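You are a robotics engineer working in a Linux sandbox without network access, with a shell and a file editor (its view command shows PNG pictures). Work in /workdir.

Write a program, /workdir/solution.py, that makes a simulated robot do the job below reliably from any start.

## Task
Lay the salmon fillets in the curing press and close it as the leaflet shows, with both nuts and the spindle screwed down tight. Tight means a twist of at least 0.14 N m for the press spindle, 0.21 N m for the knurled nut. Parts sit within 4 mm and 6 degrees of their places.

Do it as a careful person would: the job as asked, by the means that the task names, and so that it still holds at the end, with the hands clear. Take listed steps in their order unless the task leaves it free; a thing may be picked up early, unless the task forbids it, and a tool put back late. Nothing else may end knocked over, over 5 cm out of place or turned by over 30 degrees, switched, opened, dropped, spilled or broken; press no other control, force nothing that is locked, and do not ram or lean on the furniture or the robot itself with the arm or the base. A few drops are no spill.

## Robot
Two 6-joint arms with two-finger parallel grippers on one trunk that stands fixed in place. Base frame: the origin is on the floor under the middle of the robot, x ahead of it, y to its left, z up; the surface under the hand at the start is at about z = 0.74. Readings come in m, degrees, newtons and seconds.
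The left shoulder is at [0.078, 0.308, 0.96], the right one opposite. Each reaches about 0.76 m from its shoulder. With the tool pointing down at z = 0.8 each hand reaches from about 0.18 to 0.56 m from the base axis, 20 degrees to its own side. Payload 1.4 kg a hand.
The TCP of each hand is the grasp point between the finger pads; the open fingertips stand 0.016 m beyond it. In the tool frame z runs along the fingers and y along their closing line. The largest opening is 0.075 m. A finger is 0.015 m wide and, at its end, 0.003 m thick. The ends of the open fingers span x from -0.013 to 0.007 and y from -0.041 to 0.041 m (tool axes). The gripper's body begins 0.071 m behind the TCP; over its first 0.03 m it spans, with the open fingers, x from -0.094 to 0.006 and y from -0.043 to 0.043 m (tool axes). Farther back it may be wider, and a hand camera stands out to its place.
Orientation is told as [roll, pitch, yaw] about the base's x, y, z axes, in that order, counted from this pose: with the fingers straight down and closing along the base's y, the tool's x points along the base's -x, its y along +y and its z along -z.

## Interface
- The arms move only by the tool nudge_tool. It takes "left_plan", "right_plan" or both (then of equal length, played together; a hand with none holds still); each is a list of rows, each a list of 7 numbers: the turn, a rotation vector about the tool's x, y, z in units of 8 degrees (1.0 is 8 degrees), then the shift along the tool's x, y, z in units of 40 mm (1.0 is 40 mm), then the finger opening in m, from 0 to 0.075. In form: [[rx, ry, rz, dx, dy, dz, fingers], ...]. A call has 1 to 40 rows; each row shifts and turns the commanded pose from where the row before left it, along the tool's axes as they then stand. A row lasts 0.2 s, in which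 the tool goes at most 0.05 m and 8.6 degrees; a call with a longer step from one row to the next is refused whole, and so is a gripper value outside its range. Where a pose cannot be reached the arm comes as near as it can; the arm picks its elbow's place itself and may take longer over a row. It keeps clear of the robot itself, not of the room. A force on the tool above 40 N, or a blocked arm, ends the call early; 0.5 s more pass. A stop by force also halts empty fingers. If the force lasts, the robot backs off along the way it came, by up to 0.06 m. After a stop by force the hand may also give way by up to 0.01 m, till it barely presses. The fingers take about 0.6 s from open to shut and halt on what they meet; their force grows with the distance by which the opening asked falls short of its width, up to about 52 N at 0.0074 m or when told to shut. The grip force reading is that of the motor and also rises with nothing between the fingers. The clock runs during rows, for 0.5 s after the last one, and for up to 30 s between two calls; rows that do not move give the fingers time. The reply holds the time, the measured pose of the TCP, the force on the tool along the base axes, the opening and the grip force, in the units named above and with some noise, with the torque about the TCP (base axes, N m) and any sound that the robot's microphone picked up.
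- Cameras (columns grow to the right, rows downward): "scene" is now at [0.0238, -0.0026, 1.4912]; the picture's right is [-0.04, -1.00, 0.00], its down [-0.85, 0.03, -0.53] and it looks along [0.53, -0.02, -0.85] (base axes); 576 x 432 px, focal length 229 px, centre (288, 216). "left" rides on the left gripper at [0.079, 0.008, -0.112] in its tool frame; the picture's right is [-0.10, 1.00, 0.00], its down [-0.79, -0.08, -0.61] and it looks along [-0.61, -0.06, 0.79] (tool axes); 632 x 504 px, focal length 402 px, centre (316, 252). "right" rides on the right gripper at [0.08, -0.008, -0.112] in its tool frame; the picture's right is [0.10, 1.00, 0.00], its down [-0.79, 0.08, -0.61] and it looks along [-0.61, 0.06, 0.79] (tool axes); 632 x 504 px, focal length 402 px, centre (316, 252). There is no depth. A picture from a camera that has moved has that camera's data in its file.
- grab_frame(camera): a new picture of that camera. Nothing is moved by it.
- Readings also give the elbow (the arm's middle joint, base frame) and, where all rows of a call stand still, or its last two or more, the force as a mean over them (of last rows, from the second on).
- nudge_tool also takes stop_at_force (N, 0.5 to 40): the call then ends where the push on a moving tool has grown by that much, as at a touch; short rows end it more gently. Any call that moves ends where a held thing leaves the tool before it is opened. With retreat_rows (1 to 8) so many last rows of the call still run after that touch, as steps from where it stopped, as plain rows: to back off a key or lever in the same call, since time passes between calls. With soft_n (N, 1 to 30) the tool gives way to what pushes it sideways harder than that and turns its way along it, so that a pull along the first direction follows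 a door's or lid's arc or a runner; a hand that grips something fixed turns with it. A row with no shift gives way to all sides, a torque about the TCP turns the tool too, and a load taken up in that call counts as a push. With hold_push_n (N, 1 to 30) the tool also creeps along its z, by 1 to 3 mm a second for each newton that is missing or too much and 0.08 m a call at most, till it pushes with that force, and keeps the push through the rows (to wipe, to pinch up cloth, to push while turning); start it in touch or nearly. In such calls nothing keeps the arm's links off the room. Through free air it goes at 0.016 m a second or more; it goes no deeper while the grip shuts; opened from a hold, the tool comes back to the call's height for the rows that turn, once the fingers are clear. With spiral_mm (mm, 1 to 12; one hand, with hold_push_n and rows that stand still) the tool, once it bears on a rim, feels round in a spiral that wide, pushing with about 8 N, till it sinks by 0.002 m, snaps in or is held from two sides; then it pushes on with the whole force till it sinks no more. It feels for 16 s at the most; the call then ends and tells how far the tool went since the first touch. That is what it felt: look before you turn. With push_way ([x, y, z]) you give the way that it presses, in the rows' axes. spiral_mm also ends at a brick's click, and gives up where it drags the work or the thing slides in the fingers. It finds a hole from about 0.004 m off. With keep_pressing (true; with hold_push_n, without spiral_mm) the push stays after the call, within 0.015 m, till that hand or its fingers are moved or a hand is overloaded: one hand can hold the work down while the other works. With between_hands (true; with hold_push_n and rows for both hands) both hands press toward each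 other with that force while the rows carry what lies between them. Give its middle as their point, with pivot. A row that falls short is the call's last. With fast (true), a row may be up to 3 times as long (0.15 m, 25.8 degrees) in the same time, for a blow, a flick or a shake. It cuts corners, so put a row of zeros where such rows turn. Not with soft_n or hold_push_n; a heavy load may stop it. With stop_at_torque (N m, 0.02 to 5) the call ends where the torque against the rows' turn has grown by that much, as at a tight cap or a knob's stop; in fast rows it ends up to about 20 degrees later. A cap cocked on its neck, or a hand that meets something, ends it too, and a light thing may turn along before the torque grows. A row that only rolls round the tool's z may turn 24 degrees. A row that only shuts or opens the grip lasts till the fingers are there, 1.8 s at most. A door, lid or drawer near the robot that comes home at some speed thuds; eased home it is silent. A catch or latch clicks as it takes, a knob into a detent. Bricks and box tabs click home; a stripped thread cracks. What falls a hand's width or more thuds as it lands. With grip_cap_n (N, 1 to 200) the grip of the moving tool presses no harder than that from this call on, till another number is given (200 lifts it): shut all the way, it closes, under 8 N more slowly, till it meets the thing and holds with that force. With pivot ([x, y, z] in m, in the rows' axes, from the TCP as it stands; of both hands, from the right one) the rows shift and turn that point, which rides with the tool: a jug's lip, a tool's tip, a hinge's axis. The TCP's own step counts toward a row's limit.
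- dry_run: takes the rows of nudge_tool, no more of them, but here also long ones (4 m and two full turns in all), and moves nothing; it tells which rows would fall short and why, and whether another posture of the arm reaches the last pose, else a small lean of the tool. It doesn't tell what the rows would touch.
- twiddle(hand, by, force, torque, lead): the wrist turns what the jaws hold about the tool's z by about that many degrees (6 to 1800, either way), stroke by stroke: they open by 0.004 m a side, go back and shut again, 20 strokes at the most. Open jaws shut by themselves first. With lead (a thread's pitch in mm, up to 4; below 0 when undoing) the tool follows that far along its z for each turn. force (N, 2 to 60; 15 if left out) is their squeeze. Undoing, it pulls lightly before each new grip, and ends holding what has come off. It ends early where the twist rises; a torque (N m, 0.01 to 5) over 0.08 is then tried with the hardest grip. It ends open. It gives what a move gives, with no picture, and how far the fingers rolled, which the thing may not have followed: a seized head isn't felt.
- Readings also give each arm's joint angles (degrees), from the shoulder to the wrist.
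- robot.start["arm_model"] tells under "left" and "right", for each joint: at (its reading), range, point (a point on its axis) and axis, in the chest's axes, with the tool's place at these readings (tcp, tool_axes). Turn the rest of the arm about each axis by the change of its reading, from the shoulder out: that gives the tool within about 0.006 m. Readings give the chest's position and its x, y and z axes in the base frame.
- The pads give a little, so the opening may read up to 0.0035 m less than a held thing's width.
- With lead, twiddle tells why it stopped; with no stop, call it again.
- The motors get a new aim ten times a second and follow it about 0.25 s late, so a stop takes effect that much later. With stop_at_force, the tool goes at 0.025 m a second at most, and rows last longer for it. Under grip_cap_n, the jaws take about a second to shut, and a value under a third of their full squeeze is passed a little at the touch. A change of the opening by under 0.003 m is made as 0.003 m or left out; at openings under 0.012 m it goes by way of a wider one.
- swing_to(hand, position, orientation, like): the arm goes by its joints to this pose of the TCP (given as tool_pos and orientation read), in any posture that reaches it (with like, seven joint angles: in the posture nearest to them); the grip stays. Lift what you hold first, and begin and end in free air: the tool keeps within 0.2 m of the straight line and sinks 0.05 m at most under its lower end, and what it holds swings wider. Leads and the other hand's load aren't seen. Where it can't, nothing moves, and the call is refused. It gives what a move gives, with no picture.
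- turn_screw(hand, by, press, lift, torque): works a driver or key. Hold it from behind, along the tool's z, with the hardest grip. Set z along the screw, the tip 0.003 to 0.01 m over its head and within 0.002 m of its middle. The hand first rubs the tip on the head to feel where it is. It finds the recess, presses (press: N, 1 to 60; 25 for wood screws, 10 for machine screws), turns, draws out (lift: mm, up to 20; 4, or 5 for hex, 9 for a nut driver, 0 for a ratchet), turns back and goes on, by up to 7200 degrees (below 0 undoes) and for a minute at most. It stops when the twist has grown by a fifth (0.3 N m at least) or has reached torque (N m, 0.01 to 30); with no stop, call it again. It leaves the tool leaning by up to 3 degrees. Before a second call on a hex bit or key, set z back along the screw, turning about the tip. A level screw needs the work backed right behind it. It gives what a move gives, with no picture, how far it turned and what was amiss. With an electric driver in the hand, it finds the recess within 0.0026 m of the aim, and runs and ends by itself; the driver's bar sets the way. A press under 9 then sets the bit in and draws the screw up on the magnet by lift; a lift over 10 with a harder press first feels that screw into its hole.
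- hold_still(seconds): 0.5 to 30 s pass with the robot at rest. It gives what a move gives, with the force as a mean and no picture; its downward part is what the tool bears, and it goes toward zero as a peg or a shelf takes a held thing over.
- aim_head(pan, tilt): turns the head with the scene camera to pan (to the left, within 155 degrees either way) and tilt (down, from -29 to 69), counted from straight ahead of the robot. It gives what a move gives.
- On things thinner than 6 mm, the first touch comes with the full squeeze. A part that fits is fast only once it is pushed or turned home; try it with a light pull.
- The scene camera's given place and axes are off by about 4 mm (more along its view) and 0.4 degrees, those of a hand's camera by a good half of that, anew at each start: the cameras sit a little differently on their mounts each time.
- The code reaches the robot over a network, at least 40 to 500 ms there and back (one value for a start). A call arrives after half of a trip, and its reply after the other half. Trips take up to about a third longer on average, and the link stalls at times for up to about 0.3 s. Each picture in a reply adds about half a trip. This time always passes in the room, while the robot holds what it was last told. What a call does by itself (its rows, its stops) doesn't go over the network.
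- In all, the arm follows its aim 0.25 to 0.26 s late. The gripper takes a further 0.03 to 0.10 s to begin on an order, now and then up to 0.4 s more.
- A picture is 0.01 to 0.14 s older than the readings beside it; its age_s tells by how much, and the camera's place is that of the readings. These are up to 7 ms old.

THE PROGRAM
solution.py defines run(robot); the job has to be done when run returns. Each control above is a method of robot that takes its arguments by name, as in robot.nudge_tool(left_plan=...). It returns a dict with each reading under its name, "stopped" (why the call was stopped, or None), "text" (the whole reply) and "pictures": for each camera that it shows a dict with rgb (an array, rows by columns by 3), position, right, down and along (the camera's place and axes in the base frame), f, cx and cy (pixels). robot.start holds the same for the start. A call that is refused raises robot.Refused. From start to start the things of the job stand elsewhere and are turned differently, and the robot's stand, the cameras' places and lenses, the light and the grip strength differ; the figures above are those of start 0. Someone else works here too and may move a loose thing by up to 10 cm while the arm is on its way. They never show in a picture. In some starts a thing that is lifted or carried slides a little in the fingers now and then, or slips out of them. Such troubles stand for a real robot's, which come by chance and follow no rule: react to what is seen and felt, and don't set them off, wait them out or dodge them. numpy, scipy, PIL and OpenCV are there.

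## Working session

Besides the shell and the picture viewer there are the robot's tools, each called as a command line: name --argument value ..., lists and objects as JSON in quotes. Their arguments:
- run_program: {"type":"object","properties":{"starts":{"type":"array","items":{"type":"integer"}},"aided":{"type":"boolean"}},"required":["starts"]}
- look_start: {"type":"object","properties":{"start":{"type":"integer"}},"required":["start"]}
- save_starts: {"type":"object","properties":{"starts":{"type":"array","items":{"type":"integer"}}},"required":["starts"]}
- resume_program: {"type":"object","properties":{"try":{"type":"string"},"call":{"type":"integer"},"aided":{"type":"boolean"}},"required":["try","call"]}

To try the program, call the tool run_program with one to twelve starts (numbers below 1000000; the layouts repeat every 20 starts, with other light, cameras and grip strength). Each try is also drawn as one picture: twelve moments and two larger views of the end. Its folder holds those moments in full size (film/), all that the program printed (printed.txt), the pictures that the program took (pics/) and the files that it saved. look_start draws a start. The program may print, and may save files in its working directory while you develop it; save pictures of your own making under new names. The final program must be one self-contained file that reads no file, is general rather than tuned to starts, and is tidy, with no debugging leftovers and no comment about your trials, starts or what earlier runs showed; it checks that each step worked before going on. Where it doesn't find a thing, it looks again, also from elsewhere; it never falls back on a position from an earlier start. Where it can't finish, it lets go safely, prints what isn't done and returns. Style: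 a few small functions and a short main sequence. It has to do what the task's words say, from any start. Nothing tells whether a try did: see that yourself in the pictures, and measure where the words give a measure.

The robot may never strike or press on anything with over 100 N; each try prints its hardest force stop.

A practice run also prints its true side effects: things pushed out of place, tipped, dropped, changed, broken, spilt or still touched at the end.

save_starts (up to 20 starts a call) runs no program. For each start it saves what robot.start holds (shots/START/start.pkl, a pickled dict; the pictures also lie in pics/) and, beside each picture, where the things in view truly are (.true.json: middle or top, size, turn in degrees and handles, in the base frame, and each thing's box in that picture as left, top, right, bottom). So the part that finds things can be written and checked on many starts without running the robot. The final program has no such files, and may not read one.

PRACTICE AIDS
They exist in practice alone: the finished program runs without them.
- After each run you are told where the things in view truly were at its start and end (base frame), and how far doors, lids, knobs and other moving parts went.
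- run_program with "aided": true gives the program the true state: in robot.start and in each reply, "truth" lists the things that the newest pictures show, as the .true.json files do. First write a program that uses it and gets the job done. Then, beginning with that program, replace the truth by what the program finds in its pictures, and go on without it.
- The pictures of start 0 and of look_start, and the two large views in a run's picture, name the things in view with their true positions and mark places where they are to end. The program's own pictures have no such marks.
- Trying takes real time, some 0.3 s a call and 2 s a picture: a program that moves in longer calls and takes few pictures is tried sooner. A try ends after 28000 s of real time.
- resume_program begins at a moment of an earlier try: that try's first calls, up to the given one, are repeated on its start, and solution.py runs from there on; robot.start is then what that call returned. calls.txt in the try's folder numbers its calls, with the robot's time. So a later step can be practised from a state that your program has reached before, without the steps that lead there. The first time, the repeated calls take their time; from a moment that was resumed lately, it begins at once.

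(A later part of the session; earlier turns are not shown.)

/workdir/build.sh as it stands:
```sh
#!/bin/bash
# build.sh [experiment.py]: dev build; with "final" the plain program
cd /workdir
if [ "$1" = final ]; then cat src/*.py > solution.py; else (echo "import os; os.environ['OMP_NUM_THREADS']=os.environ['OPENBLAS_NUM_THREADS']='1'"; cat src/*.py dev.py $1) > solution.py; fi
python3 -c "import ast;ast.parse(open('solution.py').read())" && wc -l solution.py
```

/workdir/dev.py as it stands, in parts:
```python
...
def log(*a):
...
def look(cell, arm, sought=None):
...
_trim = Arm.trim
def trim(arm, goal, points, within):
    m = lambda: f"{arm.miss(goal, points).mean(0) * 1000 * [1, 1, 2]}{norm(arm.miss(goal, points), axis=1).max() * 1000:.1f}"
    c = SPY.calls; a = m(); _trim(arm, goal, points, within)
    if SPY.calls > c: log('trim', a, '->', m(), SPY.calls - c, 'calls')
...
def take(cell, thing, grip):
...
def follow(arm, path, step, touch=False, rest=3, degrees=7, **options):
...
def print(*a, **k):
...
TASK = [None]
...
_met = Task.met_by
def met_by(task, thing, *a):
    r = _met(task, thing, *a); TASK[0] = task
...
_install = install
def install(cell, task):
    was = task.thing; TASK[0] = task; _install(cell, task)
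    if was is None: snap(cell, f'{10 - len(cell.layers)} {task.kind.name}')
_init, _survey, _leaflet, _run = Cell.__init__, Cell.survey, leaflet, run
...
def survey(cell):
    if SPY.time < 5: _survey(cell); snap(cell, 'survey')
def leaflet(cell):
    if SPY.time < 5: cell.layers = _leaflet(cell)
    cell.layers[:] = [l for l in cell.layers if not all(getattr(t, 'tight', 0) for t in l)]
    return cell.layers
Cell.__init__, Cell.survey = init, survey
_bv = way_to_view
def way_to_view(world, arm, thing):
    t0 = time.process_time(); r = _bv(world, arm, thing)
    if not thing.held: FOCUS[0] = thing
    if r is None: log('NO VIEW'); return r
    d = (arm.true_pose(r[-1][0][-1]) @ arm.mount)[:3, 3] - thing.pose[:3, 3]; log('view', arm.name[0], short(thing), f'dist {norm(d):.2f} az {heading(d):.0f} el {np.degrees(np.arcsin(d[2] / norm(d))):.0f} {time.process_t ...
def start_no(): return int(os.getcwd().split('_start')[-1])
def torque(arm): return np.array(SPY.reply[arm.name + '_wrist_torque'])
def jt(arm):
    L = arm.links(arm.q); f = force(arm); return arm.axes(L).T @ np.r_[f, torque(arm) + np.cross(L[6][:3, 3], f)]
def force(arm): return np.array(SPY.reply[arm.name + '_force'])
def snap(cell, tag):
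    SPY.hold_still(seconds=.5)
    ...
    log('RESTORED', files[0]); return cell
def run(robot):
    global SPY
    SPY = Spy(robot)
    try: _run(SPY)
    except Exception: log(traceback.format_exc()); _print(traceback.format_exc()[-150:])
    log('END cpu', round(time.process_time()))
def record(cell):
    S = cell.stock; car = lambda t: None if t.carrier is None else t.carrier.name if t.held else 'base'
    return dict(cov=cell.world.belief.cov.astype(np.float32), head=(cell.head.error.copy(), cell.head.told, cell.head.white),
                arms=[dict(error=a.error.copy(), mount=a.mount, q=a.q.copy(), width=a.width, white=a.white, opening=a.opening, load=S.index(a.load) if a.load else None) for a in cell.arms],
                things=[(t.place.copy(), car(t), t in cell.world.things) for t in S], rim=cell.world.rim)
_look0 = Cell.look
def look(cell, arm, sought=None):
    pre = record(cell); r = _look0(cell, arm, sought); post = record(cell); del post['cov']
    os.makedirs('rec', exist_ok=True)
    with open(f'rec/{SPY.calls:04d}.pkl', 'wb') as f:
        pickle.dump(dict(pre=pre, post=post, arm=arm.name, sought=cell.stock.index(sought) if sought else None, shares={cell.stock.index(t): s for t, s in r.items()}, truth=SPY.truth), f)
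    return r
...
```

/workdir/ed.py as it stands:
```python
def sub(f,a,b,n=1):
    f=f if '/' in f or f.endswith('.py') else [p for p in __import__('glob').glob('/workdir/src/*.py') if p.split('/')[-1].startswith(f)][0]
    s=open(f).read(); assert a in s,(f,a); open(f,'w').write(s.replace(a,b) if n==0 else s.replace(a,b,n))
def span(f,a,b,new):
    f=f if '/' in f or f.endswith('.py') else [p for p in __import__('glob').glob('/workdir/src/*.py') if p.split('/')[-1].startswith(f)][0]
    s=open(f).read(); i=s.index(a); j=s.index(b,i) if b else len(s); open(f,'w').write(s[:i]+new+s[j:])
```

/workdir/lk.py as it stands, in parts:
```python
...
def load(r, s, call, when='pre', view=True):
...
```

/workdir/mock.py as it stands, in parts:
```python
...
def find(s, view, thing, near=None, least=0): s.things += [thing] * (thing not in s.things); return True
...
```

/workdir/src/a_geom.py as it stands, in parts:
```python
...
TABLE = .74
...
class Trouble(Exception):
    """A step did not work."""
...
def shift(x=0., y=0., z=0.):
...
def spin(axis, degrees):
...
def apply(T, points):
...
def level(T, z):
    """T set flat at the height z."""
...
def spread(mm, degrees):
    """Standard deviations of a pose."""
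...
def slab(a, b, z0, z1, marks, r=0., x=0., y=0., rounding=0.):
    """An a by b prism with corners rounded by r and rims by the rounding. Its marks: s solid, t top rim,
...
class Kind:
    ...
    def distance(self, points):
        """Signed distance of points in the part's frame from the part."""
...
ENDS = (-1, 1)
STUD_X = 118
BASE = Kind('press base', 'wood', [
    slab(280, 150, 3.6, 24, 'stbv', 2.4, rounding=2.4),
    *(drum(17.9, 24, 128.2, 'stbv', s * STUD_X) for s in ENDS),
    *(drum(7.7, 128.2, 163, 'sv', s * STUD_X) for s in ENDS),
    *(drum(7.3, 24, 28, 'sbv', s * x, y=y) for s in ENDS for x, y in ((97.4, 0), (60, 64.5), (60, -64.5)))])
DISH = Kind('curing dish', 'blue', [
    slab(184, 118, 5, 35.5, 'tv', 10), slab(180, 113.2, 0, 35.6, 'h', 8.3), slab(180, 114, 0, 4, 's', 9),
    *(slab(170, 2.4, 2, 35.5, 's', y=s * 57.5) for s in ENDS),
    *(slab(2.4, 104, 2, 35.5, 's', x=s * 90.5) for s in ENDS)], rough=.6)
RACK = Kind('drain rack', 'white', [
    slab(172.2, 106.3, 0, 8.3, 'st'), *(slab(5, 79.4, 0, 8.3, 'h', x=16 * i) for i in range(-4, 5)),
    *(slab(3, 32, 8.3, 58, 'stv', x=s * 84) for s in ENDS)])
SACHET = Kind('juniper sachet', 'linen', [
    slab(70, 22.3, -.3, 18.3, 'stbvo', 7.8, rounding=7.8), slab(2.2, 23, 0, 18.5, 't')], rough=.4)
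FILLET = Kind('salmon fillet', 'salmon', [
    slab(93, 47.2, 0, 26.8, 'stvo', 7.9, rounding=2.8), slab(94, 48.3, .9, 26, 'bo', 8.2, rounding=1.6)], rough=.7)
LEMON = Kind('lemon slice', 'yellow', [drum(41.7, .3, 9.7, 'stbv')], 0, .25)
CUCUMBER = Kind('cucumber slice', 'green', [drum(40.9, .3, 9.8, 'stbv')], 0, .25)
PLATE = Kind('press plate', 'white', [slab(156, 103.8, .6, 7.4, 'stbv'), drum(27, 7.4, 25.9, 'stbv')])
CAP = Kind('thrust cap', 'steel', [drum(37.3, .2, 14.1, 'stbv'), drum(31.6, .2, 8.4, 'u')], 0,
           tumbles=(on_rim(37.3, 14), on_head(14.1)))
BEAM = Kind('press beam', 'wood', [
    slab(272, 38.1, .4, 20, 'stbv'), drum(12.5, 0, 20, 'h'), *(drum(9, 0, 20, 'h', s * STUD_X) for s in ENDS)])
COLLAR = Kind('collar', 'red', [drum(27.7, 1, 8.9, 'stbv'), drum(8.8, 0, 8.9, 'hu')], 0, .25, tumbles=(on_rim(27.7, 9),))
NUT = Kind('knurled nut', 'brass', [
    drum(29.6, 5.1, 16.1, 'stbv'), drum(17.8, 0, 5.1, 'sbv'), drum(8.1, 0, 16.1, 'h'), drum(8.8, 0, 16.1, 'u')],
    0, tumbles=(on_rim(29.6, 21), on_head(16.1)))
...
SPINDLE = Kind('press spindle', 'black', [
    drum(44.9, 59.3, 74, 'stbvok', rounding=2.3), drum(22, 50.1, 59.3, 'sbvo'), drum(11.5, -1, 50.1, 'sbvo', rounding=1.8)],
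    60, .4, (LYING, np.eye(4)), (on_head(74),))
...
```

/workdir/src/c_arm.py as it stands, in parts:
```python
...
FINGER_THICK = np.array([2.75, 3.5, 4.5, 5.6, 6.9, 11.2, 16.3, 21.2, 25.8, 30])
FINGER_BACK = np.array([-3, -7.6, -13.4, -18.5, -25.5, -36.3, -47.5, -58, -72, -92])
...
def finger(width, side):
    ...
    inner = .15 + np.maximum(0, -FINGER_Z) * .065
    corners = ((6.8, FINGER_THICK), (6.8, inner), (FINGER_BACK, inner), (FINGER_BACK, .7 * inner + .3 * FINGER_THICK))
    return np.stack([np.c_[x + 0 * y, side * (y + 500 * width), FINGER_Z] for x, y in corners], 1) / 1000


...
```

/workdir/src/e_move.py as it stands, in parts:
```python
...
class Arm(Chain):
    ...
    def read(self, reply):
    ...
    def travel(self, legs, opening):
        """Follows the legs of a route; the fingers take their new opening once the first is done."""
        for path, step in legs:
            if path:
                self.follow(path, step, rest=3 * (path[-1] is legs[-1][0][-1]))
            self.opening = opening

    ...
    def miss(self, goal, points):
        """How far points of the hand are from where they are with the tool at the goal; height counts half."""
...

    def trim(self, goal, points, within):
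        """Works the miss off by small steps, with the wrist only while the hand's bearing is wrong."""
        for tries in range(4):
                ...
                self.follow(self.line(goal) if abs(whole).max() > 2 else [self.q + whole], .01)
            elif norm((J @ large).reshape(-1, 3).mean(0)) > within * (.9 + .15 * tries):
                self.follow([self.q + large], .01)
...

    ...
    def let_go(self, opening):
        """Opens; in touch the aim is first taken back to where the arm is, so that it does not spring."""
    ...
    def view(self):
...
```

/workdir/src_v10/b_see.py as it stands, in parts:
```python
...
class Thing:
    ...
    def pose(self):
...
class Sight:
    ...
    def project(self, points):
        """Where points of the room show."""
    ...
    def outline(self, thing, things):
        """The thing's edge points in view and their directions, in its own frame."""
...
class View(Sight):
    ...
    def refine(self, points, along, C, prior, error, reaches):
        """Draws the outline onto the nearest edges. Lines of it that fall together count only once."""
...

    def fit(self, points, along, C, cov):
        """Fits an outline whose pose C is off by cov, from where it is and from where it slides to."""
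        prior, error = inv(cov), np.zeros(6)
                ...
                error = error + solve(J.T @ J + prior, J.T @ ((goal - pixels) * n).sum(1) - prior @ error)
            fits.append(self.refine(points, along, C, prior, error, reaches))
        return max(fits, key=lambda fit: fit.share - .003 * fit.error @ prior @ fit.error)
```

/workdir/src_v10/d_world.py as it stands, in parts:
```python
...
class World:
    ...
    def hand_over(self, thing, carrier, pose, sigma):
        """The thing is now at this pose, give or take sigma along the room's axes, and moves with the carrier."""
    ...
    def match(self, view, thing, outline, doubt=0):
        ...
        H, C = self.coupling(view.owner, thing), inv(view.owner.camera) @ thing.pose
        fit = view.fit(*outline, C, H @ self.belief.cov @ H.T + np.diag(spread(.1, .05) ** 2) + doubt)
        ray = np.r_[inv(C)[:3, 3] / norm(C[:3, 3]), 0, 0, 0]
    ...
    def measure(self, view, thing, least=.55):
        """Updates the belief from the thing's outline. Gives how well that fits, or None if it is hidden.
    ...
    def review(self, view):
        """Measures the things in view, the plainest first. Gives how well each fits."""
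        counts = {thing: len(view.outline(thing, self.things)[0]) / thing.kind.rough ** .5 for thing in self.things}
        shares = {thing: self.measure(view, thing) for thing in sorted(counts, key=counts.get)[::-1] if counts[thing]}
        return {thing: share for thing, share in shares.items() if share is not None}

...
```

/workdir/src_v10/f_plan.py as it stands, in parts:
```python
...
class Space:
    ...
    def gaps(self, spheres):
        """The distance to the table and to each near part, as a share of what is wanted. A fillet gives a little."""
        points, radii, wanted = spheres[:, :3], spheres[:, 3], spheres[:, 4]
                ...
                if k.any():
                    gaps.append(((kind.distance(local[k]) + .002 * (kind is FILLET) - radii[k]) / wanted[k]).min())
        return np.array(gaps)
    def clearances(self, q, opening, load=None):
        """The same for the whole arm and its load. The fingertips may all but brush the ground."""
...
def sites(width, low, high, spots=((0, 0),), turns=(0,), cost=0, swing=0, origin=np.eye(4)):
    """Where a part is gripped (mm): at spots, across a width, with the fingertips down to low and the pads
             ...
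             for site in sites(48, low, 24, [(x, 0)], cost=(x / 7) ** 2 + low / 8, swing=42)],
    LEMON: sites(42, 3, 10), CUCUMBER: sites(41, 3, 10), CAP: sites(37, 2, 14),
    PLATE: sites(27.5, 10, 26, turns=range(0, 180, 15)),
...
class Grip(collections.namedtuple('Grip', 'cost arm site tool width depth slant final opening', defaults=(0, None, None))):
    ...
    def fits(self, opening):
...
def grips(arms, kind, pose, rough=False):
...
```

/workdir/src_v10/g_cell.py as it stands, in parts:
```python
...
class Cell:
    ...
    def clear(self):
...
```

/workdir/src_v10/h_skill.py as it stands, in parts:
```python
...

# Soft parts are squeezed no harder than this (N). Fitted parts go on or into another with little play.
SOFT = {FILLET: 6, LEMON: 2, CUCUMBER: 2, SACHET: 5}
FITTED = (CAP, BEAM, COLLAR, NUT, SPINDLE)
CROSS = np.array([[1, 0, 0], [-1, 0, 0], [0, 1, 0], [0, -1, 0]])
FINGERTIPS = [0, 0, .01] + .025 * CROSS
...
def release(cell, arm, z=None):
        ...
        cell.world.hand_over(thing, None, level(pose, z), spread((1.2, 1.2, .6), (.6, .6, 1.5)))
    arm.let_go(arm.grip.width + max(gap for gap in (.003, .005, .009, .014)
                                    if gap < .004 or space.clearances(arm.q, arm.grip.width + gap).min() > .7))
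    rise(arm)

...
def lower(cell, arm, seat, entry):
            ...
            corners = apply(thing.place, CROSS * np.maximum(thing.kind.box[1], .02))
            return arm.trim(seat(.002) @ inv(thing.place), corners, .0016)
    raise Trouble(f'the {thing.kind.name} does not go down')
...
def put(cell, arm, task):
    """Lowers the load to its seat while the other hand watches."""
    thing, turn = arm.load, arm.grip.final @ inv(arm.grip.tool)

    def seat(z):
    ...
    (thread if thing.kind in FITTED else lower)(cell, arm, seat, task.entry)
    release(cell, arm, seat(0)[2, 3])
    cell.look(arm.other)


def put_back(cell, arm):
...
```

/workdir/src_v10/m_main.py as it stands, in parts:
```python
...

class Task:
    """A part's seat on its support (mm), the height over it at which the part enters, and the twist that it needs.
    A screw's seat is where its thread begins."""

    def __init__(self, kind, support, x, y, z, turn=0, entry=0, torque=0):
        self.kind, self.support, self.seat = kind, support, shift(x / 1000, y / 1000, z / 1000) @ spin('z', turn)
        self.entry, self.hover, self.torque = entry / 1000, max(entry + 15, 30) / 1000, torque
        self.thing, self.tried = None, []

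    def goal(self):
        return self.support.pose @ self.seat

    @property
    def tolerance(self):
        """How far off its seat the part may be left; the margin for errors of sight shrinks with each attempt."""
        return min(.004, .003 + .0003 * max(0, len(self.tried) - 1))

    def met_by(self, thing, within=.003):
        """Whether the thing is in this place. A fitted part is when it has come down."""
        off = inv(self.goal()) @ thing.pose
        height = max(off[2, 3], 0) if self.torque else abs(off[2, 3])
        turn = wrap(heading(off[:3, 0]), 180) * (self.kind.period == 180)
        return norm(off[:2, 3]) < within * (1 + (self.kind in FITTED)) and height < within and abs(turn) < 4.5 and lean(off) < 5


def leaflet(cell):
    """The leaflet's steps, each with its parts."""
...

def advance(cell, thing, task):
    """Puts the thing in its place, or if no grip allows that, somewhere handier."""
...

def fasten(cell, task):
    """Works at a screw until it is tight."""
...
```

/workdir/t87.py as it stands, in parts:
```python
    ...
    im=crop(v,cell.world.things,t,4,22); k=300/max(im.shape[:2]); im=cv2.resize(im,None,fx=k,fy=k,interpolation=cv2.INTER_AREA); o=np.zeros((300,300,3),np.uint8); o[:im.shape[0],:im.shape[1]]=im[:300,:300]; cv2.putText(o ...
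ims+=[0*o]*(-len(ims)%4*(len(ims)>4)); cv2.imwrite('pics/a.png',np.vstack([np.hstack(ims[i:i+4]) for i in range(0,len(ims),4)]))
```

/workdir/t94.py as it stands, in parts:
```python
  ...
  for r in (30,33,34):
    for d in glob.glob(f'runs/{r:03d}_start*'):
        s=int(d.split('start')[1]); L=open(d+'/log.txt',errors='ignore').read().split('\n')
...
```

```bash
cd /workdir && python3 - <<'E'
from ed import *
sub('c_',"(FINGER_BACK, .7 * inner + .3 * FINGER_THICK))","(FINGER_BACK, np.minimum(FINGER_THICK, 11)))")
sub('f_','as a share of what is wanted. A fillet gives a little."""','as a share of what is wanted. Fillets and rack give a little."""')
sub('f_',"""                    gaps.append(((kind.distance(local[k]) + .002 * (kind is FILLET) - radii[k]) / wanted[k]).min())""",
"""                    gaps.append(((kind.distance(local[k]) + .002 * (kind in (FILLET, RACK)) - radii[k]) / wanted[k]).min())""")
sub('f_',"LEMON: sites(42, 3, 10), CUCUMBER: sites(41, 3, 10)","LEMON: sites(41.6, 3, 10), CUCUMBER: sites(41.6, 3, 10)")
sub('e_',"""        for path, step in legs:
            if path:
                self.follow(path, step, rest=3 * (path[-1] is legs[-1][0][-1]))
""","""        uncapped = {} if self.load else {'grip_cap_n': 200}
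        for path, step in legs:
            if path:
                self.follow(path, step, rest=3 * (path[-1] is legs[-1][0][-1]), **uncapped)
""")
sub('e_',"""    def trim(self, goal, points, within):
        \"\"\"Works the miss off by small steps, with the wrist only while the hand's bearing is wrong.\"\"\"""",
"""    def trim(self, goal, points, within, share=.9):
        \"\"\"Works the miss off by small steps, with the wrist only while the hand's bearing is wrong.
        The points' middle is brought within a share of what each of them may miss.\"\"\"""")
sub('e_',"within * (.9 + .15 * tries)","within * (share + .15 * tries)")
sub('h_',"""SOFT = {FILLET: 6, LEMON: 2, CUCUMBER: 2, SACHET: 5}
FITTED = (CAP, BEAM, COLLAR, NUT, SPINDLE)
""","""SOFT = {FILLET: 6, LEMON: 1.5, CUCUMBER: 2, SACHET: 5}
FITTED = (CAP, BEAM, COLLAR, NUT, SPINDLE)
# How much wider than a part the fingers may open to let it go. Next to a fillet they would kick the rack,
# and from the rack the hand springs aside.
LEEWAY = collections.defaultdict(lambda: (.003, .005, .009, .014), {FILLET: (.0012,), RACK: (.003, .009, .014, .022)})
""")
sub('h_',"""    arm.let_go(arm.grip.width + max(gap for gap in (.003, .005, .009, .014)
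                                    if gap < .004 or space.clearances(arm.q, arm.grip.width + gap).min() > .7))
""","""    gap = max(gap for gap in LEEWAY[thing.kind] if gap < .004 or space.clearances(arm.q, arm.grip.width + gap).min() > .7)
    arm.let_go(max(arm.grip.width + gap, arm.width + .0032))
""")
sub('h_',"""            return arm.trim(seat(.002) @ inv(thing.place), corners, .0016)""",
"""            arm.touching = (thing.pose - seat(0))[2, 3] < .001
            return arm.trim(seat(.0018) @ inv(thing.place), corners, .0016, .5)""")
sub('h_',"""    \"\"\"Lowers the load to its seat while the other hand watches.\"\"\"
    thing, turn = arm.load, arm.grip.final @ inv(arm.grip.tool)
""","""    \"\"\"Lowers the load to its seat while the other hand watches. A fillet keeps a little off the rack's handle.\"\"\"
    thing = arm.load
    turn = shift(y=np.copysign(.0007, task.seat[0, 3]) * (thing.kind is FILLET)) @ arm.grip.final @ inv(arm.grip.tool)
""")
span('m_','class Task:','    def met_by','''class Task:
    """A part's seat on its support (mm), the height over it at which the part enters, how closely it is laid,
    and the twist that it needs. A screw's seat is where its thread begins."""

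    def __init__(self, kind, support, x, y, z, turn=0, entry=0, within=2.8, torque=0, under=()):
        self.kind, self.support, self.seat = kind, support, shift(x / 1000, y / 1000, z / 1000) @ spin('z', turn)
        self.entry, self.hover, self.within = entry / 1000, max(entry + 15, 30) / 1000, within / 1000
        self.torque, self.under, self.thing, self.tried = torque, under, None, []

    def goal(self):
        return self.support.pose @ self.seat

    def tolerance(self, again=False):
        """How far off its seat the part may be left. The margin for errors of sight and for nudges
        shrinks with each attempt, and when the part is checked again."""
        first = self.within + .0003 * max(0, len(self.tried) - 1)
        return min(.004, max(first + .0004, .0033) if again else first)

    def reopen(self, world):
        """Counts the part as loose again, and gives it."""
        thing, self.thing = self.thing, None
        if thing:
            world.hand_over(thing, None, thing.pose, spread(1, 1))
        return thing

''')
span('m_','def leaflet','def advance','''def leaflet(cell):
    """The leaflet's parts in their order, in groups of those that may nudge each other."""
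    base, plate = cell.base, cell.stock[STOCK.index(PLATE)]
    filling = [Task(SACHET, base, 0, 0, 36, 90, within=2.3), *(Task(FILLET, base, end * 46, 0, 36, 90, 18) for end in ENDS)]
    cap = Task(CAP, plate, 0, 0, 17.5, entry=8.5)
    return [[Task(DISH, base, 0, 0, 24, entry=6)],
            [Task(RACK, base, 0, 0, 28, entry=32, within=2, under=filling), *filling],
            [Task(kind, base, x, y, 62) for kind, x, y in
             ((CUCUMBER, 46, -23), (LEMON, -46, -23), (LEMON, 46, 23), (CUCUMBER, -46, 23))],
            [Task(PLATE, base, 0, 0, 72, entry=14, within=2, under=[cap]), cap],
            [Task(BEAM, base, 0, 0, 128.2, entry=36)],
            [Task(COLLAR, base, end * STUD_X, 0, 148.2, entry=16) for end in ENDS],
            [Task(NUT, base, end * STUD_X, 0, 164, torque=.21) for end in ENDS],
            [Task(SPINDLE, base, 0, 0, 128.2, entry=21, torque=.14)]]


''')
span('m_','def install','def fasten','''def withdraw(cell, task):
    """Takes a part out of the press again and lays it on the table."""
    thing = task.reopen(cell.world)
    for _ in range(4):
        if thing in cell.world.things and not thing.held and norm((thing.pose - task.goal())[:2, 3]) < .05:
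            with contextlib.suppress(Trouble):
                if grip := choose(cell.world, thing, thing.pose, grips(cell.arms, thing.kind, thing.pose)):
                    take(cell, thing, grip)
        with contextlib.suppress(Trouble):
            empty_hands(cell, task)


def examine(cell, task):
    """Takes a close look at the loose part that is nearest to the seat. Gives the part and how well it fits.
    One that lies flat about there is measured afresh."""
    thing = cell.locate(task.kind, task.goal()[:3, 3])
    flat = level(thing.pose, task.goal()[2, 3])
    if task.kind not in (DISH, *FITTED) and abs(apply(thing.pose - flat, task.kind.skin)).max() < .006:
        cell.world.hand_over(thing, None, flat, spread((2.5, 2.5, .4), (.4, .4, 3)))
    return thing, inspect(cell, thing)


def install(cell, task):
    """Works at a part until a look shows it in its place. Gives whether it had to be touched."""
    if task.kind in FITTED and task.thing and task.met_by(task.thing, .004):
        return False
    again = bool(task.reopen(cell.world))
    for _ in range(36):
        try:
            empty_hands(cell, task)
            thing, share = examine(cell, task)
            if task.met_by(thing, task.tolerance(again)):
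                task.thing = thing
                cell.world.hand_over(thing, cell.base, thing.pose, spread(.5, .5))
                return not again
            if thing.fallen or share < .8 and thing.pose[2, 3] < TABLE + .02:
                if cell.world.find(cell.last, thing, thing.pose[:3, 3], share + .06):
                    inspect(cell, thing)
            again = False
            for upper in task.under[::-1]:
                withdraw(cell, upper)
            advance(cell, thing, task)
        except Trouble as trouble:
            print(f'{task.kind.name}: {trouble}')
    empty_hands(cell, task)
    raise Trouble(f'the {task.kind.name} is not in its place')


def assemble(cell, group):
    """Goes round a group's parts until all have been seen in their places since one was last touched."""
    seen = 0
    for task in group * 6:
        seen = 1 if install(cell, task) else seen + 1
        if seen == len(group):
            return
    raise Trouble('the parts do not stay in their places')


''')
span('m_','def run(robot)',None,'''def run(robot):
    cell = Cell(robot)
    groups = leaflet(cell)
    try:
        cell.survey()
        while groups:
            assemble(cell, groups[0])
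            for task in groups[0]:
                if task.torque:
                    fasten(cell, task)
            groups.pop(0)
        print('The press is packed and screwed down.')
    except Trouble as trouble:
        print(f'Stopped, as {trouble}. Not done:', ', '.join(task.kind.name for group in groups for task in group))
    with contextlib.suppress(Trouble):
        cell.clear()
''')
sub('dev.py',"""    was = task.thing; TASK[0] = task; _install(cell, task)
    if was is None: snap(cell, f'{10 - len(cell.layers)} {task.kind.name}')""","""    was = task.thing; TASK[0] = task; r = _install(cell, task)
    if was is None: snap(cell, f'{8 - len(cell.layers)} {task.kind.name}')
    return r""")
E
cat mock.py | cut -c1-200 | head -50; cat t73.py t76.py | cut -c1-200
```

```text
"""smoke test: solution.py (dev build) on an ideal robot with blind looks"""
import sys, os, pickle, copyreg, numpy as np
os.makedirs('/tmp/mock_start%s' % sys.argv[1], exist_ok=True)
src = open('/workdir/solution.py').read(); exec(compile(src, 'solution.py', 'exec'))
def kind_named(n): return KINDS[n]
import glob
REC = pickle.load(open(sorted(glob.glob('/workdir/runs/030_start%s/rec/*.pkl' % sys.argv[1]))[10], 'rb'))['post']; S0 = pickle.load(open('/workdir/shots/0/start.pkl', 'rb'))['pictures']
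os.chdir('/tmp/mock_start%s' % sys.argv[1]); open('log.txt', 'w')
class Fake:
    Refused = KeyError
    def __init__(s):
        s.T = {n: hand_pose((.22, .48 * k, 1.03), 48 * k, 10) for n, k in (('left', 1), ('right', -1))}; s.w = dict(left=OPEN, right=OPEN); s.t = 0; s.start = s.reply()
    def reply(s):
        r = dict(time=s.t, stopped=None, text='', pictures={n: dict(S0[n], position=(s.T[n] @ MOUNTS[n])[:3, 3], right=(s.T[n] @ MOUNTS[n])[:3, 0], down=(s.T[n] @ MOUNTS[n])[:3, 1], along=(s.T[n] @ MO
        r['pictures']['scene'] = S0['scene']
        for n, T in s.T.items():
            r.update({n + '_tool_pos': T[:3, 3], n + '_orientation': Rotation.from_matrix((T @ DOWNWARD)[:3, :3]).as_euler('xyz', degrees=True), n + '_width': s.w[n], n + '_force': [0, 0, 0], n + '_wr
        return r
    def nudge_tool(s, **k):
        for n in s.T:
            for row in k.get(n + '_plan', []):
                assert norm(row[:3]) * 8 < 8.6 and norm(row[3:6]) * .04 < .05 and 0 <= row[6] <= .075, row
                s.T[n] = s.T[n] @ twist(np.r_[np.array(row[3:6]) * .04, np.radians(np.array(row[:3]) * 8)]); s.t += .2
                s.w[n] = row[6] or GW[0]
        s.t += .6; return s.reply()
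    def grab_frame(s, camera): return s.reply()
    def hold_still(s, seconds): return s.reply()
def survey(cell):
    for t, (p, _, known) in zip(cell.stock, REC['things']):
        if known: cell.world.lay(t, p, 1, 1); cell.world.things.append(t)
    cell.world.rim = REC['rim']
_survey = survey; Arm.PLAY = Arm.PLAY * 0
World.review = lambda s, view: {t: .9 for t in s.things}
def find(s, view, thing, near=None, least=0): s.things += [thing] * (thing not in s.things); return True
World.find = find
GW = [.03]; _t2, _w2 = take, widest_sweep
def take(cell, thing, grip): GW[0] = grip.width; return _t2(cell, thing, grip)
def widest_sweep(*a): r = _w2(*a); GW[0] = r[0].width; return r
cv2.imwrite = lambda *a: 0
run(Fake())
import os; os.environ['OMP_NUM_THREADS']=os.environ['OPENBLAS_NUM_THREADS']='1'
from lk import *
from multiprocessing import Pool
def desc(g):
    G=inv(g.site)@g.tool; return f"{g.arm.name[0]} c{g.cost:.0f} w{g.width*1000:.0f} t{np.degrees(np.arctan2(-G[2,0],-G[2,2])):.0f} s{np.degrees(np.arcsin(G[0,1])):.0f} o{g.opening*1000:.0f}"
def plan(cell,t):
    w=cell.world; task=[k for st in leaflet(cell) for k in st if k.kind is t.kind][0]; out=[]; t0=time.time()
    for _ in range(5):
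        try:
            if g:=choose(w,t,t.pose,placings(w,cell.arms,t,t.pose,task)): out.append('PUT '+desc(g)); break
            if g:=choose(w,t,t.pose,grips(cell.arms,t.kind,t.pose,True)):
                a=g.arm; q=a.q; a.q=a.joints(t.pose@g.tool); a.width=g.width; w.attach(t,a,g.site); a.load=t
                try: T=free_spot(w,a,task)
                finally: a.load=None; a.q=q; a.width=OPEN
                w.lay(t,T,1,1); out.append(desc(g)+f' >{lean(T):.0f}')
            else:
                _,C,legs,T=choose_pull(w,cell.arms,t); out.append(f'pull z{(legs[0][2]-TABLE)*1000:.0f} {((legs[-1]-legs[0])[:2]*1000).round()} t{180-lean(C):.0f}'); w.lay(t,T,1,1)
        except Trouble as e: out.append(str(e)); break
    return ' | '.join(out)+f' {time.time()-t0:.0f}s'
def first(r,s,name):
    c0=[int(l[1:].split()[0]) for l in open(rundir(r,s)+'/log.txt',errors='ignore') if f'TAKE {name}' in l or f'PULL {name}' in l][0]
    cell,arm,_,R=load(r,s,max(c for c in looks(r,s) if c<=c0),'post',False); return cell,cell.stock[R['sought']]
def job(x):
    r,s,name,k,turn=x; cell,t=first(r,s,name)
    if k is not None: cell.world.lay(t,shift(*t.pose[:2,3],TABLE)@spin('z',turn)@t.kind.tumbles[k],1,1)
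    return f"{s} {name} {k} {turn} r{min(norm((t.pose[:3,3]-a.shoulder)[:2]) for a in cell.arms):.2f}: "+plan(cell,t)
if __name__=='__main__':
    J=[(r,s,'spindl',None,0) for r,s in((30,6),(30,16),(30,17),(30,18),(26,13),(26,4),(26,8),(30,14),(25,3))]
    J+=[(30,s,'spindl',0,0) for s in (11,10,7)]+[(30,s,'nut',0,a) for s,a in ((5,0),(7,90),(10,180),(12,250))]+[(30,s,'nut',1,0) for s in (5,14)]+[(30,5,'cap',1,0),(30,7,'collar',0,30)]
    for o in Pool(2).imap(job,J): print(o)
from t73 import *
def job2(x):
    r,s,c=x; cell,arm,_,R=load(r,s,c,'post',False); t=cell.stock[R['sought']]; return f'{r}:{s}:{c} {t.kind.name[-6:]} '+plan(cell,t)
J=[(31,6,34),(31,16,34),(31,8,164)]
for r,S in ((30,(5,6,10,12,13,14,16,17,19)),(26,(4,8,15))):
  for s in S:
    seen=set()
    for l in open(rundir(r,s)+'/log.txt',errors='ignore'):
        if ' PULL ' in l and (k:=l.split('PULL ')[1].split()[0]) not in seen: seen.add(k); J.append((r,s,int(l[1:].split()[0])))
for o in Pool(2).imap(job2,J): print(o)
```

```bash
cd /workdir && python3 - <<'E'
from ed import *
sub('h_',"""# Soft parts are squeezed no harder than this (N). Fitted parts go on or into another with little play.""",
"""# Soft parts are squeezed no harder than this (N). Fitted parts go on or into another with little play, laid ones lie free.""")
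sub('h_',"FITTED = (CAP, BEAM, COLLAR, NUT, SPINDLE)\n","FITTED, LAID = (CAP, BEAM, COLLAR, NUT, SPINDLE), (RACK, PLATE, *SOFT)\n")
sub('h_',"""    release(cell, arm, seat(0)[2, 3])
    cell.look(arm.other)
""","""    release(cell, arm, seat(0)[2, 3])
    if thing.kind not in LAID:
        cell.look(arm.other)
""")
sub('m_',"task.kind not in (DISH, *FITTED)","task.kind in LAID")
E
cat > t96.py <<'E'
from t94 import *
D=collections.defaultdict(list)
for r in (30,33):
    for d in glob.glob(f'runs/{r:03d}_start*'):
        s=int(d.split('start')[1]); L=open(d+'/log.txt',errors='ignore').read().split('\n')
        for up,ks in (('fillet',(RACK,SACHET)),('cap',(PLATE,))):
            c=[int(a[1:].split()[0]) for a,b in zip(L,L[1:]) if '] SEATED '+up in b and ' look ' in a][-1]
            for k in ks:
                cell,arm,v,R=load(r,s,c); w=cell.world; t=cell.stock[STOCK.index(k)]
                w.hand_over(t,None,level(t.pose,cell.base.pose[2,3]+Z[k]/1000),spread((2.5,2.5,.4),(.4,.4,3)))
                sh=w.review(v).get(t,0); e=err(cell,t,R['truth'])
                if e is not None: D[k.name].append((round(sh,2),round(norm(e[:2]),1),f'{r}:{s}:{c}'))
for k,v in D.items(): print(k,' '.join(f'{a:.2f}/{b}'+(f'({c})' if b>1.8 else '') for a,b,c in sorted(v)))
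E
export OMP_NUM_THREADS=1; ./build.sh x0.py; (timeout 550 python3 mock.py 17 | tail -3) & timeout 560 python3 t96.py; wait; grep -a TAKE /tmp/mock_start17/log.txt | sed -E 's/ +/ /g' | cut -d']' -f2,3 | cut -c1-110 | head -8
```

```text
2316 solution.py
  File "solution.py", line 1772, in lower
TypeError: trim() takes 4 positional arguments but 5 were given

drain rack 0.49/1.3 0.49/3.3(33:118:237) 0.60/0.7 0.60/2.3(33:0:307) 0.62/1.2 0.67/2.1(33:2:460) 0.69/0.7 0.69/0.4 0.70/2.9(30:14:214) 0.72/1.4 0.74/3.7(33:108:278) 0.78/0.4 0.79/0.6 0.80/0.4 0.80/0.7 0.81/0.6 0.81/1.2 0.81/0.1 0.82/0.4 0.83/0.7 0.84/1.0 0.88/1.2 0.89/0.8 0.92/0.5
juniper sachet 0.67/3.3(33:103:298) 0.76/4.4(30:17:215) 0.79/0.9 0.83/0.2 0.83/0.4 0.84/0.4 0.87/0.7 0.88/1.0 0.90/0.8 0.90/1.0 0.90/0.9 0.91/0.7 0.91/1.0 0.91/1.2 0.92/0.5 0.92/2.0(30:10:262) 0.93/0.5 0.93/1.1 0.93/0.9 0.94/0.9 0.94/1.4 0.95/0.6 0.96/0.7 0.96/0.9
press plate 0.64/0.9 0.68/0.2 0.75/0.3 0.77/1.5 0.80/1.0 0.81/0.7 0.85/0.5 0.85/0.7 0.86/0.4 0.87/0.3 0.87/0.7 0.88/1.3 0.89/1.1 0.90/0.5 0.91/0.4 0.91/0.6 0.92/0.6 0.93/0.8 0.94/0.4 0.96/1.1 0.96/1.2 0.97/0.2 0.97/0.4 0.98/0.5
 TAKE dish [416.8 325.5 740. ] left cost 0.3 w2 lean 0 tilt 10 swing 0 open 24 at [ -0. -57.8 24. 
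```

```bash
cd /workdir && python3 - <<'E'
from ed import *
sub('dev.py',"def trim(arm, goal, points, within):","def trim(arm, goal, points, *within):")
sub('dev.py',"_trim(arm, goal, points, within)","_trim(arm, goal, points, *within)")
E
export OMP_NUM_THREADS=1; ./build.sh x0.py; (timeout 550 python3 mock.py 17 | tail -3) &
cat >> lk.py <<'E'
def tile(v, things, t, N=360):
    u = v.project(apply(t.pose, t.kind.skin)); m = (u.min(0) + u.max(0)) / 2; k = N / (np.ptp(u, axis=0).max() + 24)
    im = cv2.warpAffine(v.rgb[..., ::-1], np.array([[k, 0, N / 2 - k * m[0]], [0, k, N / 2 - k * m[1]]]), (N, N), flags=cv2.INTER_CUBIC)
    for p in v.project(apply(t.pose, v.outline(t, things)[0])): cv2.circle(im, tuple(((p - m) * k + N / 2).round().astype(int).tolist()), 1, (0, 255, 0), -1)
    return im
E
cat > t97.py <<'E'
from t94 import *
ims=[]
for r,s,c,k in ((33,118,237,RACK),(33,108,278,RACK),(30,14,214,RACK)):
    cell,arm,v,R=load(r,s,c); w=cell.world; t=cell.stock[STOCK.index(k)]; e0=err(cell,t,R['truth'])
    w.hand_over(t,None,level(t.pose,cell.base.pose[2,3]+Z[k]/1000),spread((2.5,2.5,.4),(.4,.4,3))); sh=w.review(v)
    print(e0,err(cell,t,R['truth']),[(x.kind.name[-4:],round(y,2)) for x,y in sh.items()][:9]); ims.append(tile(v,w.things,t,480))
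cv2.imwrite('pics/a.png',np.hstack(ims))
E
python3 t97.py | sed 's/np.float64//g'; wait;  grep -a TAKE /tmp/mock_start17/log.txt | sed -E 's/ +/ /g' | cut -d']' -f2,3 | cut -c1-110 | head -6
```

```text
2316 solution.py
[-3.3  1.1 -0.2] [-3.2  1.1 -0. ] [('base', np.float32(0.87)), ('rack', np.float32(0.49)), ('dish', (0.81)), ('beam', (0.92)), ('llet', (0.94)), (' nut', np.float32(0.98)), ('chet', (0.91)), ('llet', (0.84)), ('ndle', np.float32(0.78))]
[-3.   0.9  0.2] [ 0.9  3.6 -0.1] [('base', np.float32(0.96)), ('dish', (0.68)), ('late', np.float32(0.92)), ('rack', np.float32(0.74)), ('lock', (0.95)), ('beam', (0.76)), ('llet', (0.93)), ('llet', (0.95)), ('chet', np.float32(0.93))]
[-1.4  0.4  0.3] [-2.8  0.9  0.4] [('rack', np.float32(0.7)), ('dish', np.float32(0.75)), ('base', (0.96)), ('llet', (0.94)), ('llet', (0.74)), ('chet', (0.86)), ('llar', (0.82)), ('llar', np.float32(1.0)), (' nut', (1.0))]
Stopped, as the knurled nut is not tight. Not done: knurled nut, knurled nut, press spindle
 TAKE dish [416.8 325.5 740. ] left cost 0.3 w2 lean 0 tilt 10 swing 0 open 24 at [ -0. -57.8 24. 
 TAKE rack [565.8 264.9 740. ] left cost 1.8 w3 lean 0 tilt 45 swing 0 open 16 at [84.2 0. 45. 
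 TAKE sachet [370.7 160.5 740. ] left cost 0.6 w22 lean 0 tilt 20 swing 0 open 35 at [0. 0. 9.5
 TAKE fillet [ 419.9 -229.7 747.9] right cost 3.7 w48 lean 0 tilt 10 swing 0 open 70 at [ 0. 0. 16.
 TAKE fillet [ 422.4 -304.9 747.9] right cost 3.8 w48 lean 0 tilt 20 swing 0 open 61 at [ 0. 0. 16.
 TAKE cucumb [ 357.2 -381.2 746.5] right cost 1.2 w42 lean 17 tilt 30 swing -0 open 55 at [0. 0. 6.5
```

View /workdir/pics/a.png

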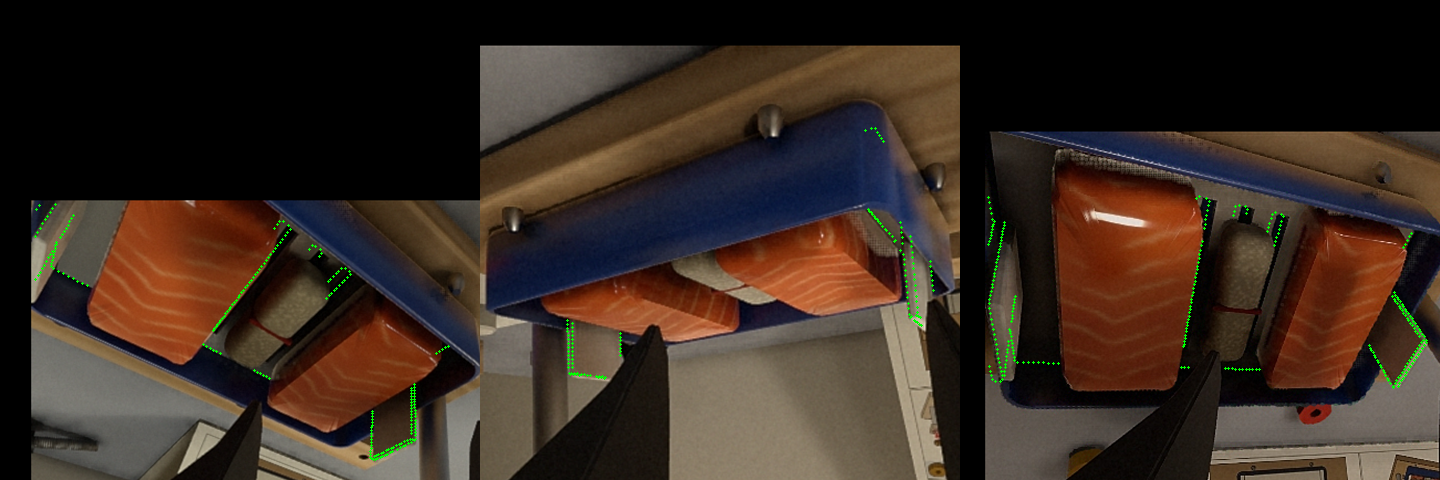

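```bash
cd /workdir && python3 - <<'E'
from ed import *
sub('b_','''    def fit(self, points, along, C, cov):
        """Fits an outline whose pose C is off by cov, from where it is and from where it slides to."""''',
'''    def fit(self, points, along, C, cov, thorough=False):
        """Fits an outline whose pose C is off by cov, from where it is and from where it slides to.
        A thorough fit also starts from four sides, as lines that run close together are easily mixed up."""''')
sub('b_','''            fits.append(self.refine(points, along, C, prior, error, reaches))
''','''            fits.append(self.refine(points, along, C, prior, error, reaches))
        if thorough and doubt > 3:
            fits += [self.refine(points, along, C, prior, side * cov[i] / cov[i, i] ** .5, reaches[-5:])
                     for i in (0, 1) for side in ENDS]
''')
sub('d_',"np.diag(spread(.1, .05) ** 2) + doubt)","np.diag(spread(.1, .05) ** 2) + doubt, not np.any(doubt))")
sub('a_',"slab(170, 2.4, 2, 35.5, 's', y=s * 57.5)","slab(176, 2.4, 2, 35.5, 's', y=s * 57.5)")
sub('a_',"slab(2.4, 104, 2, 35.5, 's', x=s * 90.5)","slab(2.4, 110, 2, 35.5, 's', x=s * 90.5)")
E
grep -n "self.match(" src/d_world.py; export OMP_NUM_THREADS=1; (timeout 560 python3 t94.py . > o1.txt) & timeout 560 python3 t96.py; wait; cat o1.txt
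```

```text
175:        share, update = self.match(view, thing, outline)
180:                if (other := self.match(view, thing, outline, self.unrest(thing, *slide)))[0] > needed:
229:            share, update = self.match(view, thing, outline) if len(outline[0]) >= 10 else (0, None)
drain rack 0.50/3.3(33:118:237) 0.60/0.7 0.65/0.7 0.67/0.6 0.68/1.8 0.69/0.4 0.70/2.9(30:14:214) 0.71/1.5 0.72/0.7 0.77/0.6 0.78/3.6(33:108:278) 0.78/0.4 0.79/0.6 0.79/0.7 0.81/0.4 0.81/0.6 0.81/1.2 0.82/0.1 0.82/0.4 0.83/0.7 0.84/1.0 0.88/1.2 0.89/0.8 0.93/0.6
juniper sachet 0.67/3.3(33:103:298) 0.77/4.4(30:17:215) 0.79/1.1 0.82/0.2 0.82/0.4 0.86/0.1 0.87/0.7 0.88/1.0 0.90/1.0 0.90/0.9 0.91/0.7 0.91/0.8 0.91/0.8 0.91/1.2 0.92/0.1 0.92/2.0(30:10:262) 0.93/0.5 0.93/1.1 0.93/0.8 0.93/1.5 0.94/0.8 0.95/0.6 0.96/0.7 0.96/0.9
press plate 0.68/0.2 0.73/1.2 0.75/0.3 0.77/1.5 0.80/1.0 0.81/1.1 0.85/0.5 0.85/0.7 0.86/0.4 0.87/0.4 0.88/1.3 0.89/1.1 0.90/0.5 0.90/1.5 0.91/0.4 0.91/0.6 0.92/0.6 0.93/0.8 0.94/0.4 0.96/1.1 0.96/1.2 0.97/0.2 0.97/0.4 0.98/0.5
curing dish 31 was [0.5 1.2 2.5] fresh [1.  1.6 3.7] z -0.4 share [5.2 6.2 7.9] [('30:19:72', [2.2, -2.9, -4.3]), ('30:19:112', [-2.4, -0.7, -0.2])]
drain rack 30 was [0.6 0.8 1.6] fresh [0.5 0.9 1. ] z 0.0 share [9.2 9.5 9.6] []
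juniper sachet 39 was [0.7 2.5 3.7] fresh [0.6 1.1 1.8] z 0.1 share [7.2 7.6 8.7] []
salmon fillet 79 was [1.  1.7 2.7] fresh [0.9 1.7 2.7] z 0.4 share [7.4 8.8 9.3] [('30:16:240', [1.6, 1.3, 0.4]), ('30:10:262', [-2.7, -0.3, 0.4]), ('34:108:364', [-0.6, 1.9, 0.4])]
cucumber slice 49 was [0.5 1.1 1.3] fresh [0.6 1.1 1.3] z -0.0 share [8.7 9.  9.6] []
lemon slice 49 was [0.6 1.  1.2] fresh [0.8 1.2 1.6] z -0.1 share [7.2 8.7 9.4] []
press plate 25 was [0.6 0.8 1. ] fresh [0.5 0.9 1.5] z -0.1 share [7.2 7.4 8.4] []
```

```bash
cd /workdir && cat > t97.py <<'E'
from t94 import *
ims=[]
for r,s,c,k in ((33,118,237,RACK),(30,14,214,RACK),(30,17,215,SACHET)):
    cell,arm,v,R=load(r,s,c,'post'); w=cell.world; t=cell.stock[STOCK.index(k)]
    w.hand_over(t,None,level(t.pose,cell.base.pose[2,3]+Z[k]/1000),spread((2.5,2.5,.4),(.4,.4,3))); e=err(cell,t,R['truth']); P=t.place; o0=v.outline(t,w.things); out=[]
    for f in (0,.5,1,1.5):
        t.place=shift(*(cell.base.pose[:3,:3]@(-f*e*[1,1,0]/1000)))@P; C=inv(arm.camera)@t.pose; pr=np.diag(spread((2.5,2.5,.4),(.4,.4,3))**-2)
        a,b=(v.refine(*o,C,pr,np.zeros(6),(4,3,3,2,2)) for o in (o0,v.outline(t,w.things))); out.append(f'{f}: {a.share:.2f} {a.error[:2]*1000} / {b.share:.2f} {b.error[:2]*1000}')
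        if f==1: ims.append(tile(v,w.things,t,480))
    print(e,*out)
cv2.imwrite('pics/a.png',np.hstack(ims)[100:])
E
python3 t97.py
```

```text
[-2.9  1.  -0. ] 0: 0.53 [0.8 0.2] / 0.53 [0.8 0.2] 0.5: 0.54 [-0.3  0.6] / 0.54 [-0.2  0.5] 1: 0.60 [-0.   0.3] / 0.65 [0.  0.3] 1.5: 0.55 [-1.1  1.9] / 0.23 [-0.2  1.2]
[-1.4  0.7 -0. ] 0: 0.61 [ 0.4 -0.1] / 0.61 [ 0.4 -0.1] 0.5: 0.65 [ 0.2 -0.3] / 0.67 [ 0.2 -0.3] 1: 0.73 [ 0.  -0.2] / 0.75 [-0.  -0.2] 1.5: 0.71 [-0.6  0.2] / 0.74 [-0.6  0.2]
[-0.3 -0.   0.2] 0: 0.66 [-0.5 -0.3] / 0.66 [-0.5 -0.3] 0.5: 0.66 [-0.6 -0.1] / 0.66 [-0.6 -0.1] 1: 0.66 [-0.6  0. ] / 0.66 [-0.6  0. ] 1.5: 0.66 [-0.6  0.2] / 0.67 [-0.6  0.2]
```

View /workdir/pics/a.png

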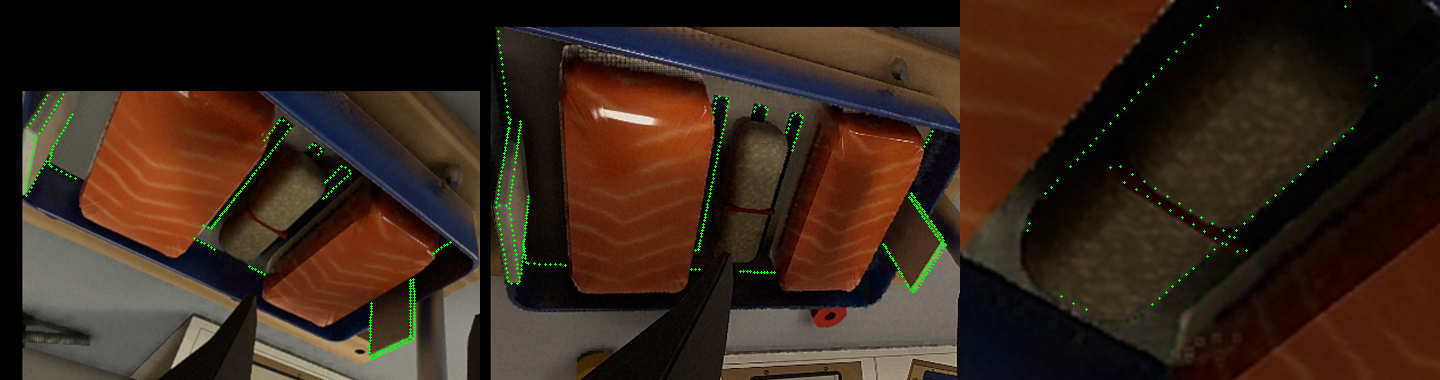

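```bash
cd /workdir && python3 - <<'E'
from ed import *
sub('d_','''        """Measures the things in view, the plainest first. Gives how well each fits."""
        counts = {thing: len(view.outline(thing, self.things)[0]) / thing.kind.rough ** .5 for thing in self.things}
        shares = {thing: self.measure(view, thing) for thing in sorted(counts, key=counts.get)[::-1] if counts[thing]}
''','''        """Measures the things in view, the plainest and surest first. Gives how well each fits."""
        worth = {thing: len(view.outline(thing, self.things)[0]) / thing.kind.rough ** .5
                 / (1e-6 + self.belief.cov[thing.at[0], thing.at[0]] * (thing.kind is not BASE)) for thing in self.things}
        shares = {thing: self.measure(view, thing) for thing in sorted(worth, key=worth.get)[::-1] if worth[thing]}
''')
span('m_','def examine','def assemble','''def examine(cell, task, thing):
    """Takes a close look at a part, and gives how well it fits. One that lies flat about its seat is measured afresh."""
    flat = level(thing.pose, task.goal()[2, 3])
    if task.kind in LAID and abs(apply(thing.pose - flat, task.kind.skin)).max() < .006:
        cell.world.hand_over(thing, thing.carrier, flat, spread((2.5, 2.5, .4), (.4, .4, 3)))
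    return inspect(cell, thing)


def still_in_place(cell, task):
    """Checks a part again that was in its place. It may be half hidden or in shadow by now."""
    try:
        there = task.kind not in LAID or examine(cell, task, task.thing) > .3 or task.under
    except Trouble:
        there = True
    return there and task.met_by(task.thing, task.tolerance(True))


def install(cell, task):
    """Works at a part until a look shows it in its place. Gives whether it had to be touched."""
    if task.thing and still_in_place(cell, task):
        return False
    again = bool(task.reopen(cell.world))
    for _ in range(36):
        try:
            empty_hands(cell, task)
            thing = cell.locate(task.kind, task.goal()[:3, 3])
            share = examine(cell, task, thing)
            if task.met_by(thing, task.tolerance(again)):
                task.thing = thing
                cell.world.hand_over(thing, cell.base, thing.pose, spread(.5, .5))
                return not again
            if thing.fallen or share < .8 and thing.pose[2, 3] < TABLE + .02:
                if cell.world.find(cell.last, thing, thing.pose[:3, 3], share + .06):
                    inspect(cell, thing)
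            again = False
            for upper in task.under[::-1]:
                withdraw(cell, upper)
            advance(cell, thing, task)
        except Trouble as trouble:
            print(f'{task.kind.name}: {trouble}')
    empty_hands(cell, task)
    raise Trouble(f'the {task.kind.name} is not in its place')


''')
sub('m_',"        return min(.004, max(first + .0004, .0033) if again else first)","        return min(.004, max(first + .0004, .0033 if self.kind in LAID else .004) if again else first)")
E
export OMP_NUM_THREADS=1; ./build.sh x0.py; (timeout 550 python3 mock.py 17 | tail -3) & timeout 560 python3 t96.py; wait
```

```text
2329 solution.py
drain rack 0.54/3.3(33:118:237) 0.64/3.8(33:103:298) 0.68/3.2(33:2:460) 0.69/1.4 0.70/0.4 0.71/0.3 0.72/0.8 0.72/0.7 0.73/0.4 0.73/2.1(30:11:280) 0.75/3.2(33:108:278) 0.76/0.6 0.78/1.8 0.79/0.5 0.79/0.7 0.81/0.4 0.81/0.7 0.82/2.1(30:12:247) 0.82/0.4 0.83/1.2 0.84/1.0 0.87/1.1 0.90/0.8 0.95/0.9
juniper sachet 0.66/2.7(33:103:298) 0.75/4.4(30:17:215) 0.79/1.1 0.82/0.4 0.83/0.3 0.84/0.1 0.87/0.7 0.88/1.0 0.89/0.7 0.90/0.8 0.90/1.0 0.90/0.9 0.90/1.0 0.92/0.1 0.92/1.5 0.92/2.0(30:10:262) 0.92/2.0(30:7:247) 0.93/0.5 0.93/0.8 0.94/0.8 0.94/1.1 0.95/0.6 0.95/0.7 0.98/0.7
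press plate 0.68/0.3 0.70/0.4 0.74/1.2 0.78/0.8 0.80/1.3 0.83/0.7 0.83/3.4(30:11:522) 0.85/0.6 0.86/0.6 0.86/0.7 0.87/0.4 0.88/1.3 0.89/0.5 0.90/1.0 0.92/0.4 0.92/0.6 0.92/0.6 0.93/0.9 0.94/0.4 0.94/0.8 0.95/0.6 0.95/0.2 0.96/1.2 0.97/0.4
Stopped, as the knurled nut is not tight. Not done: knurled nut, knurled nut, press spindle
```

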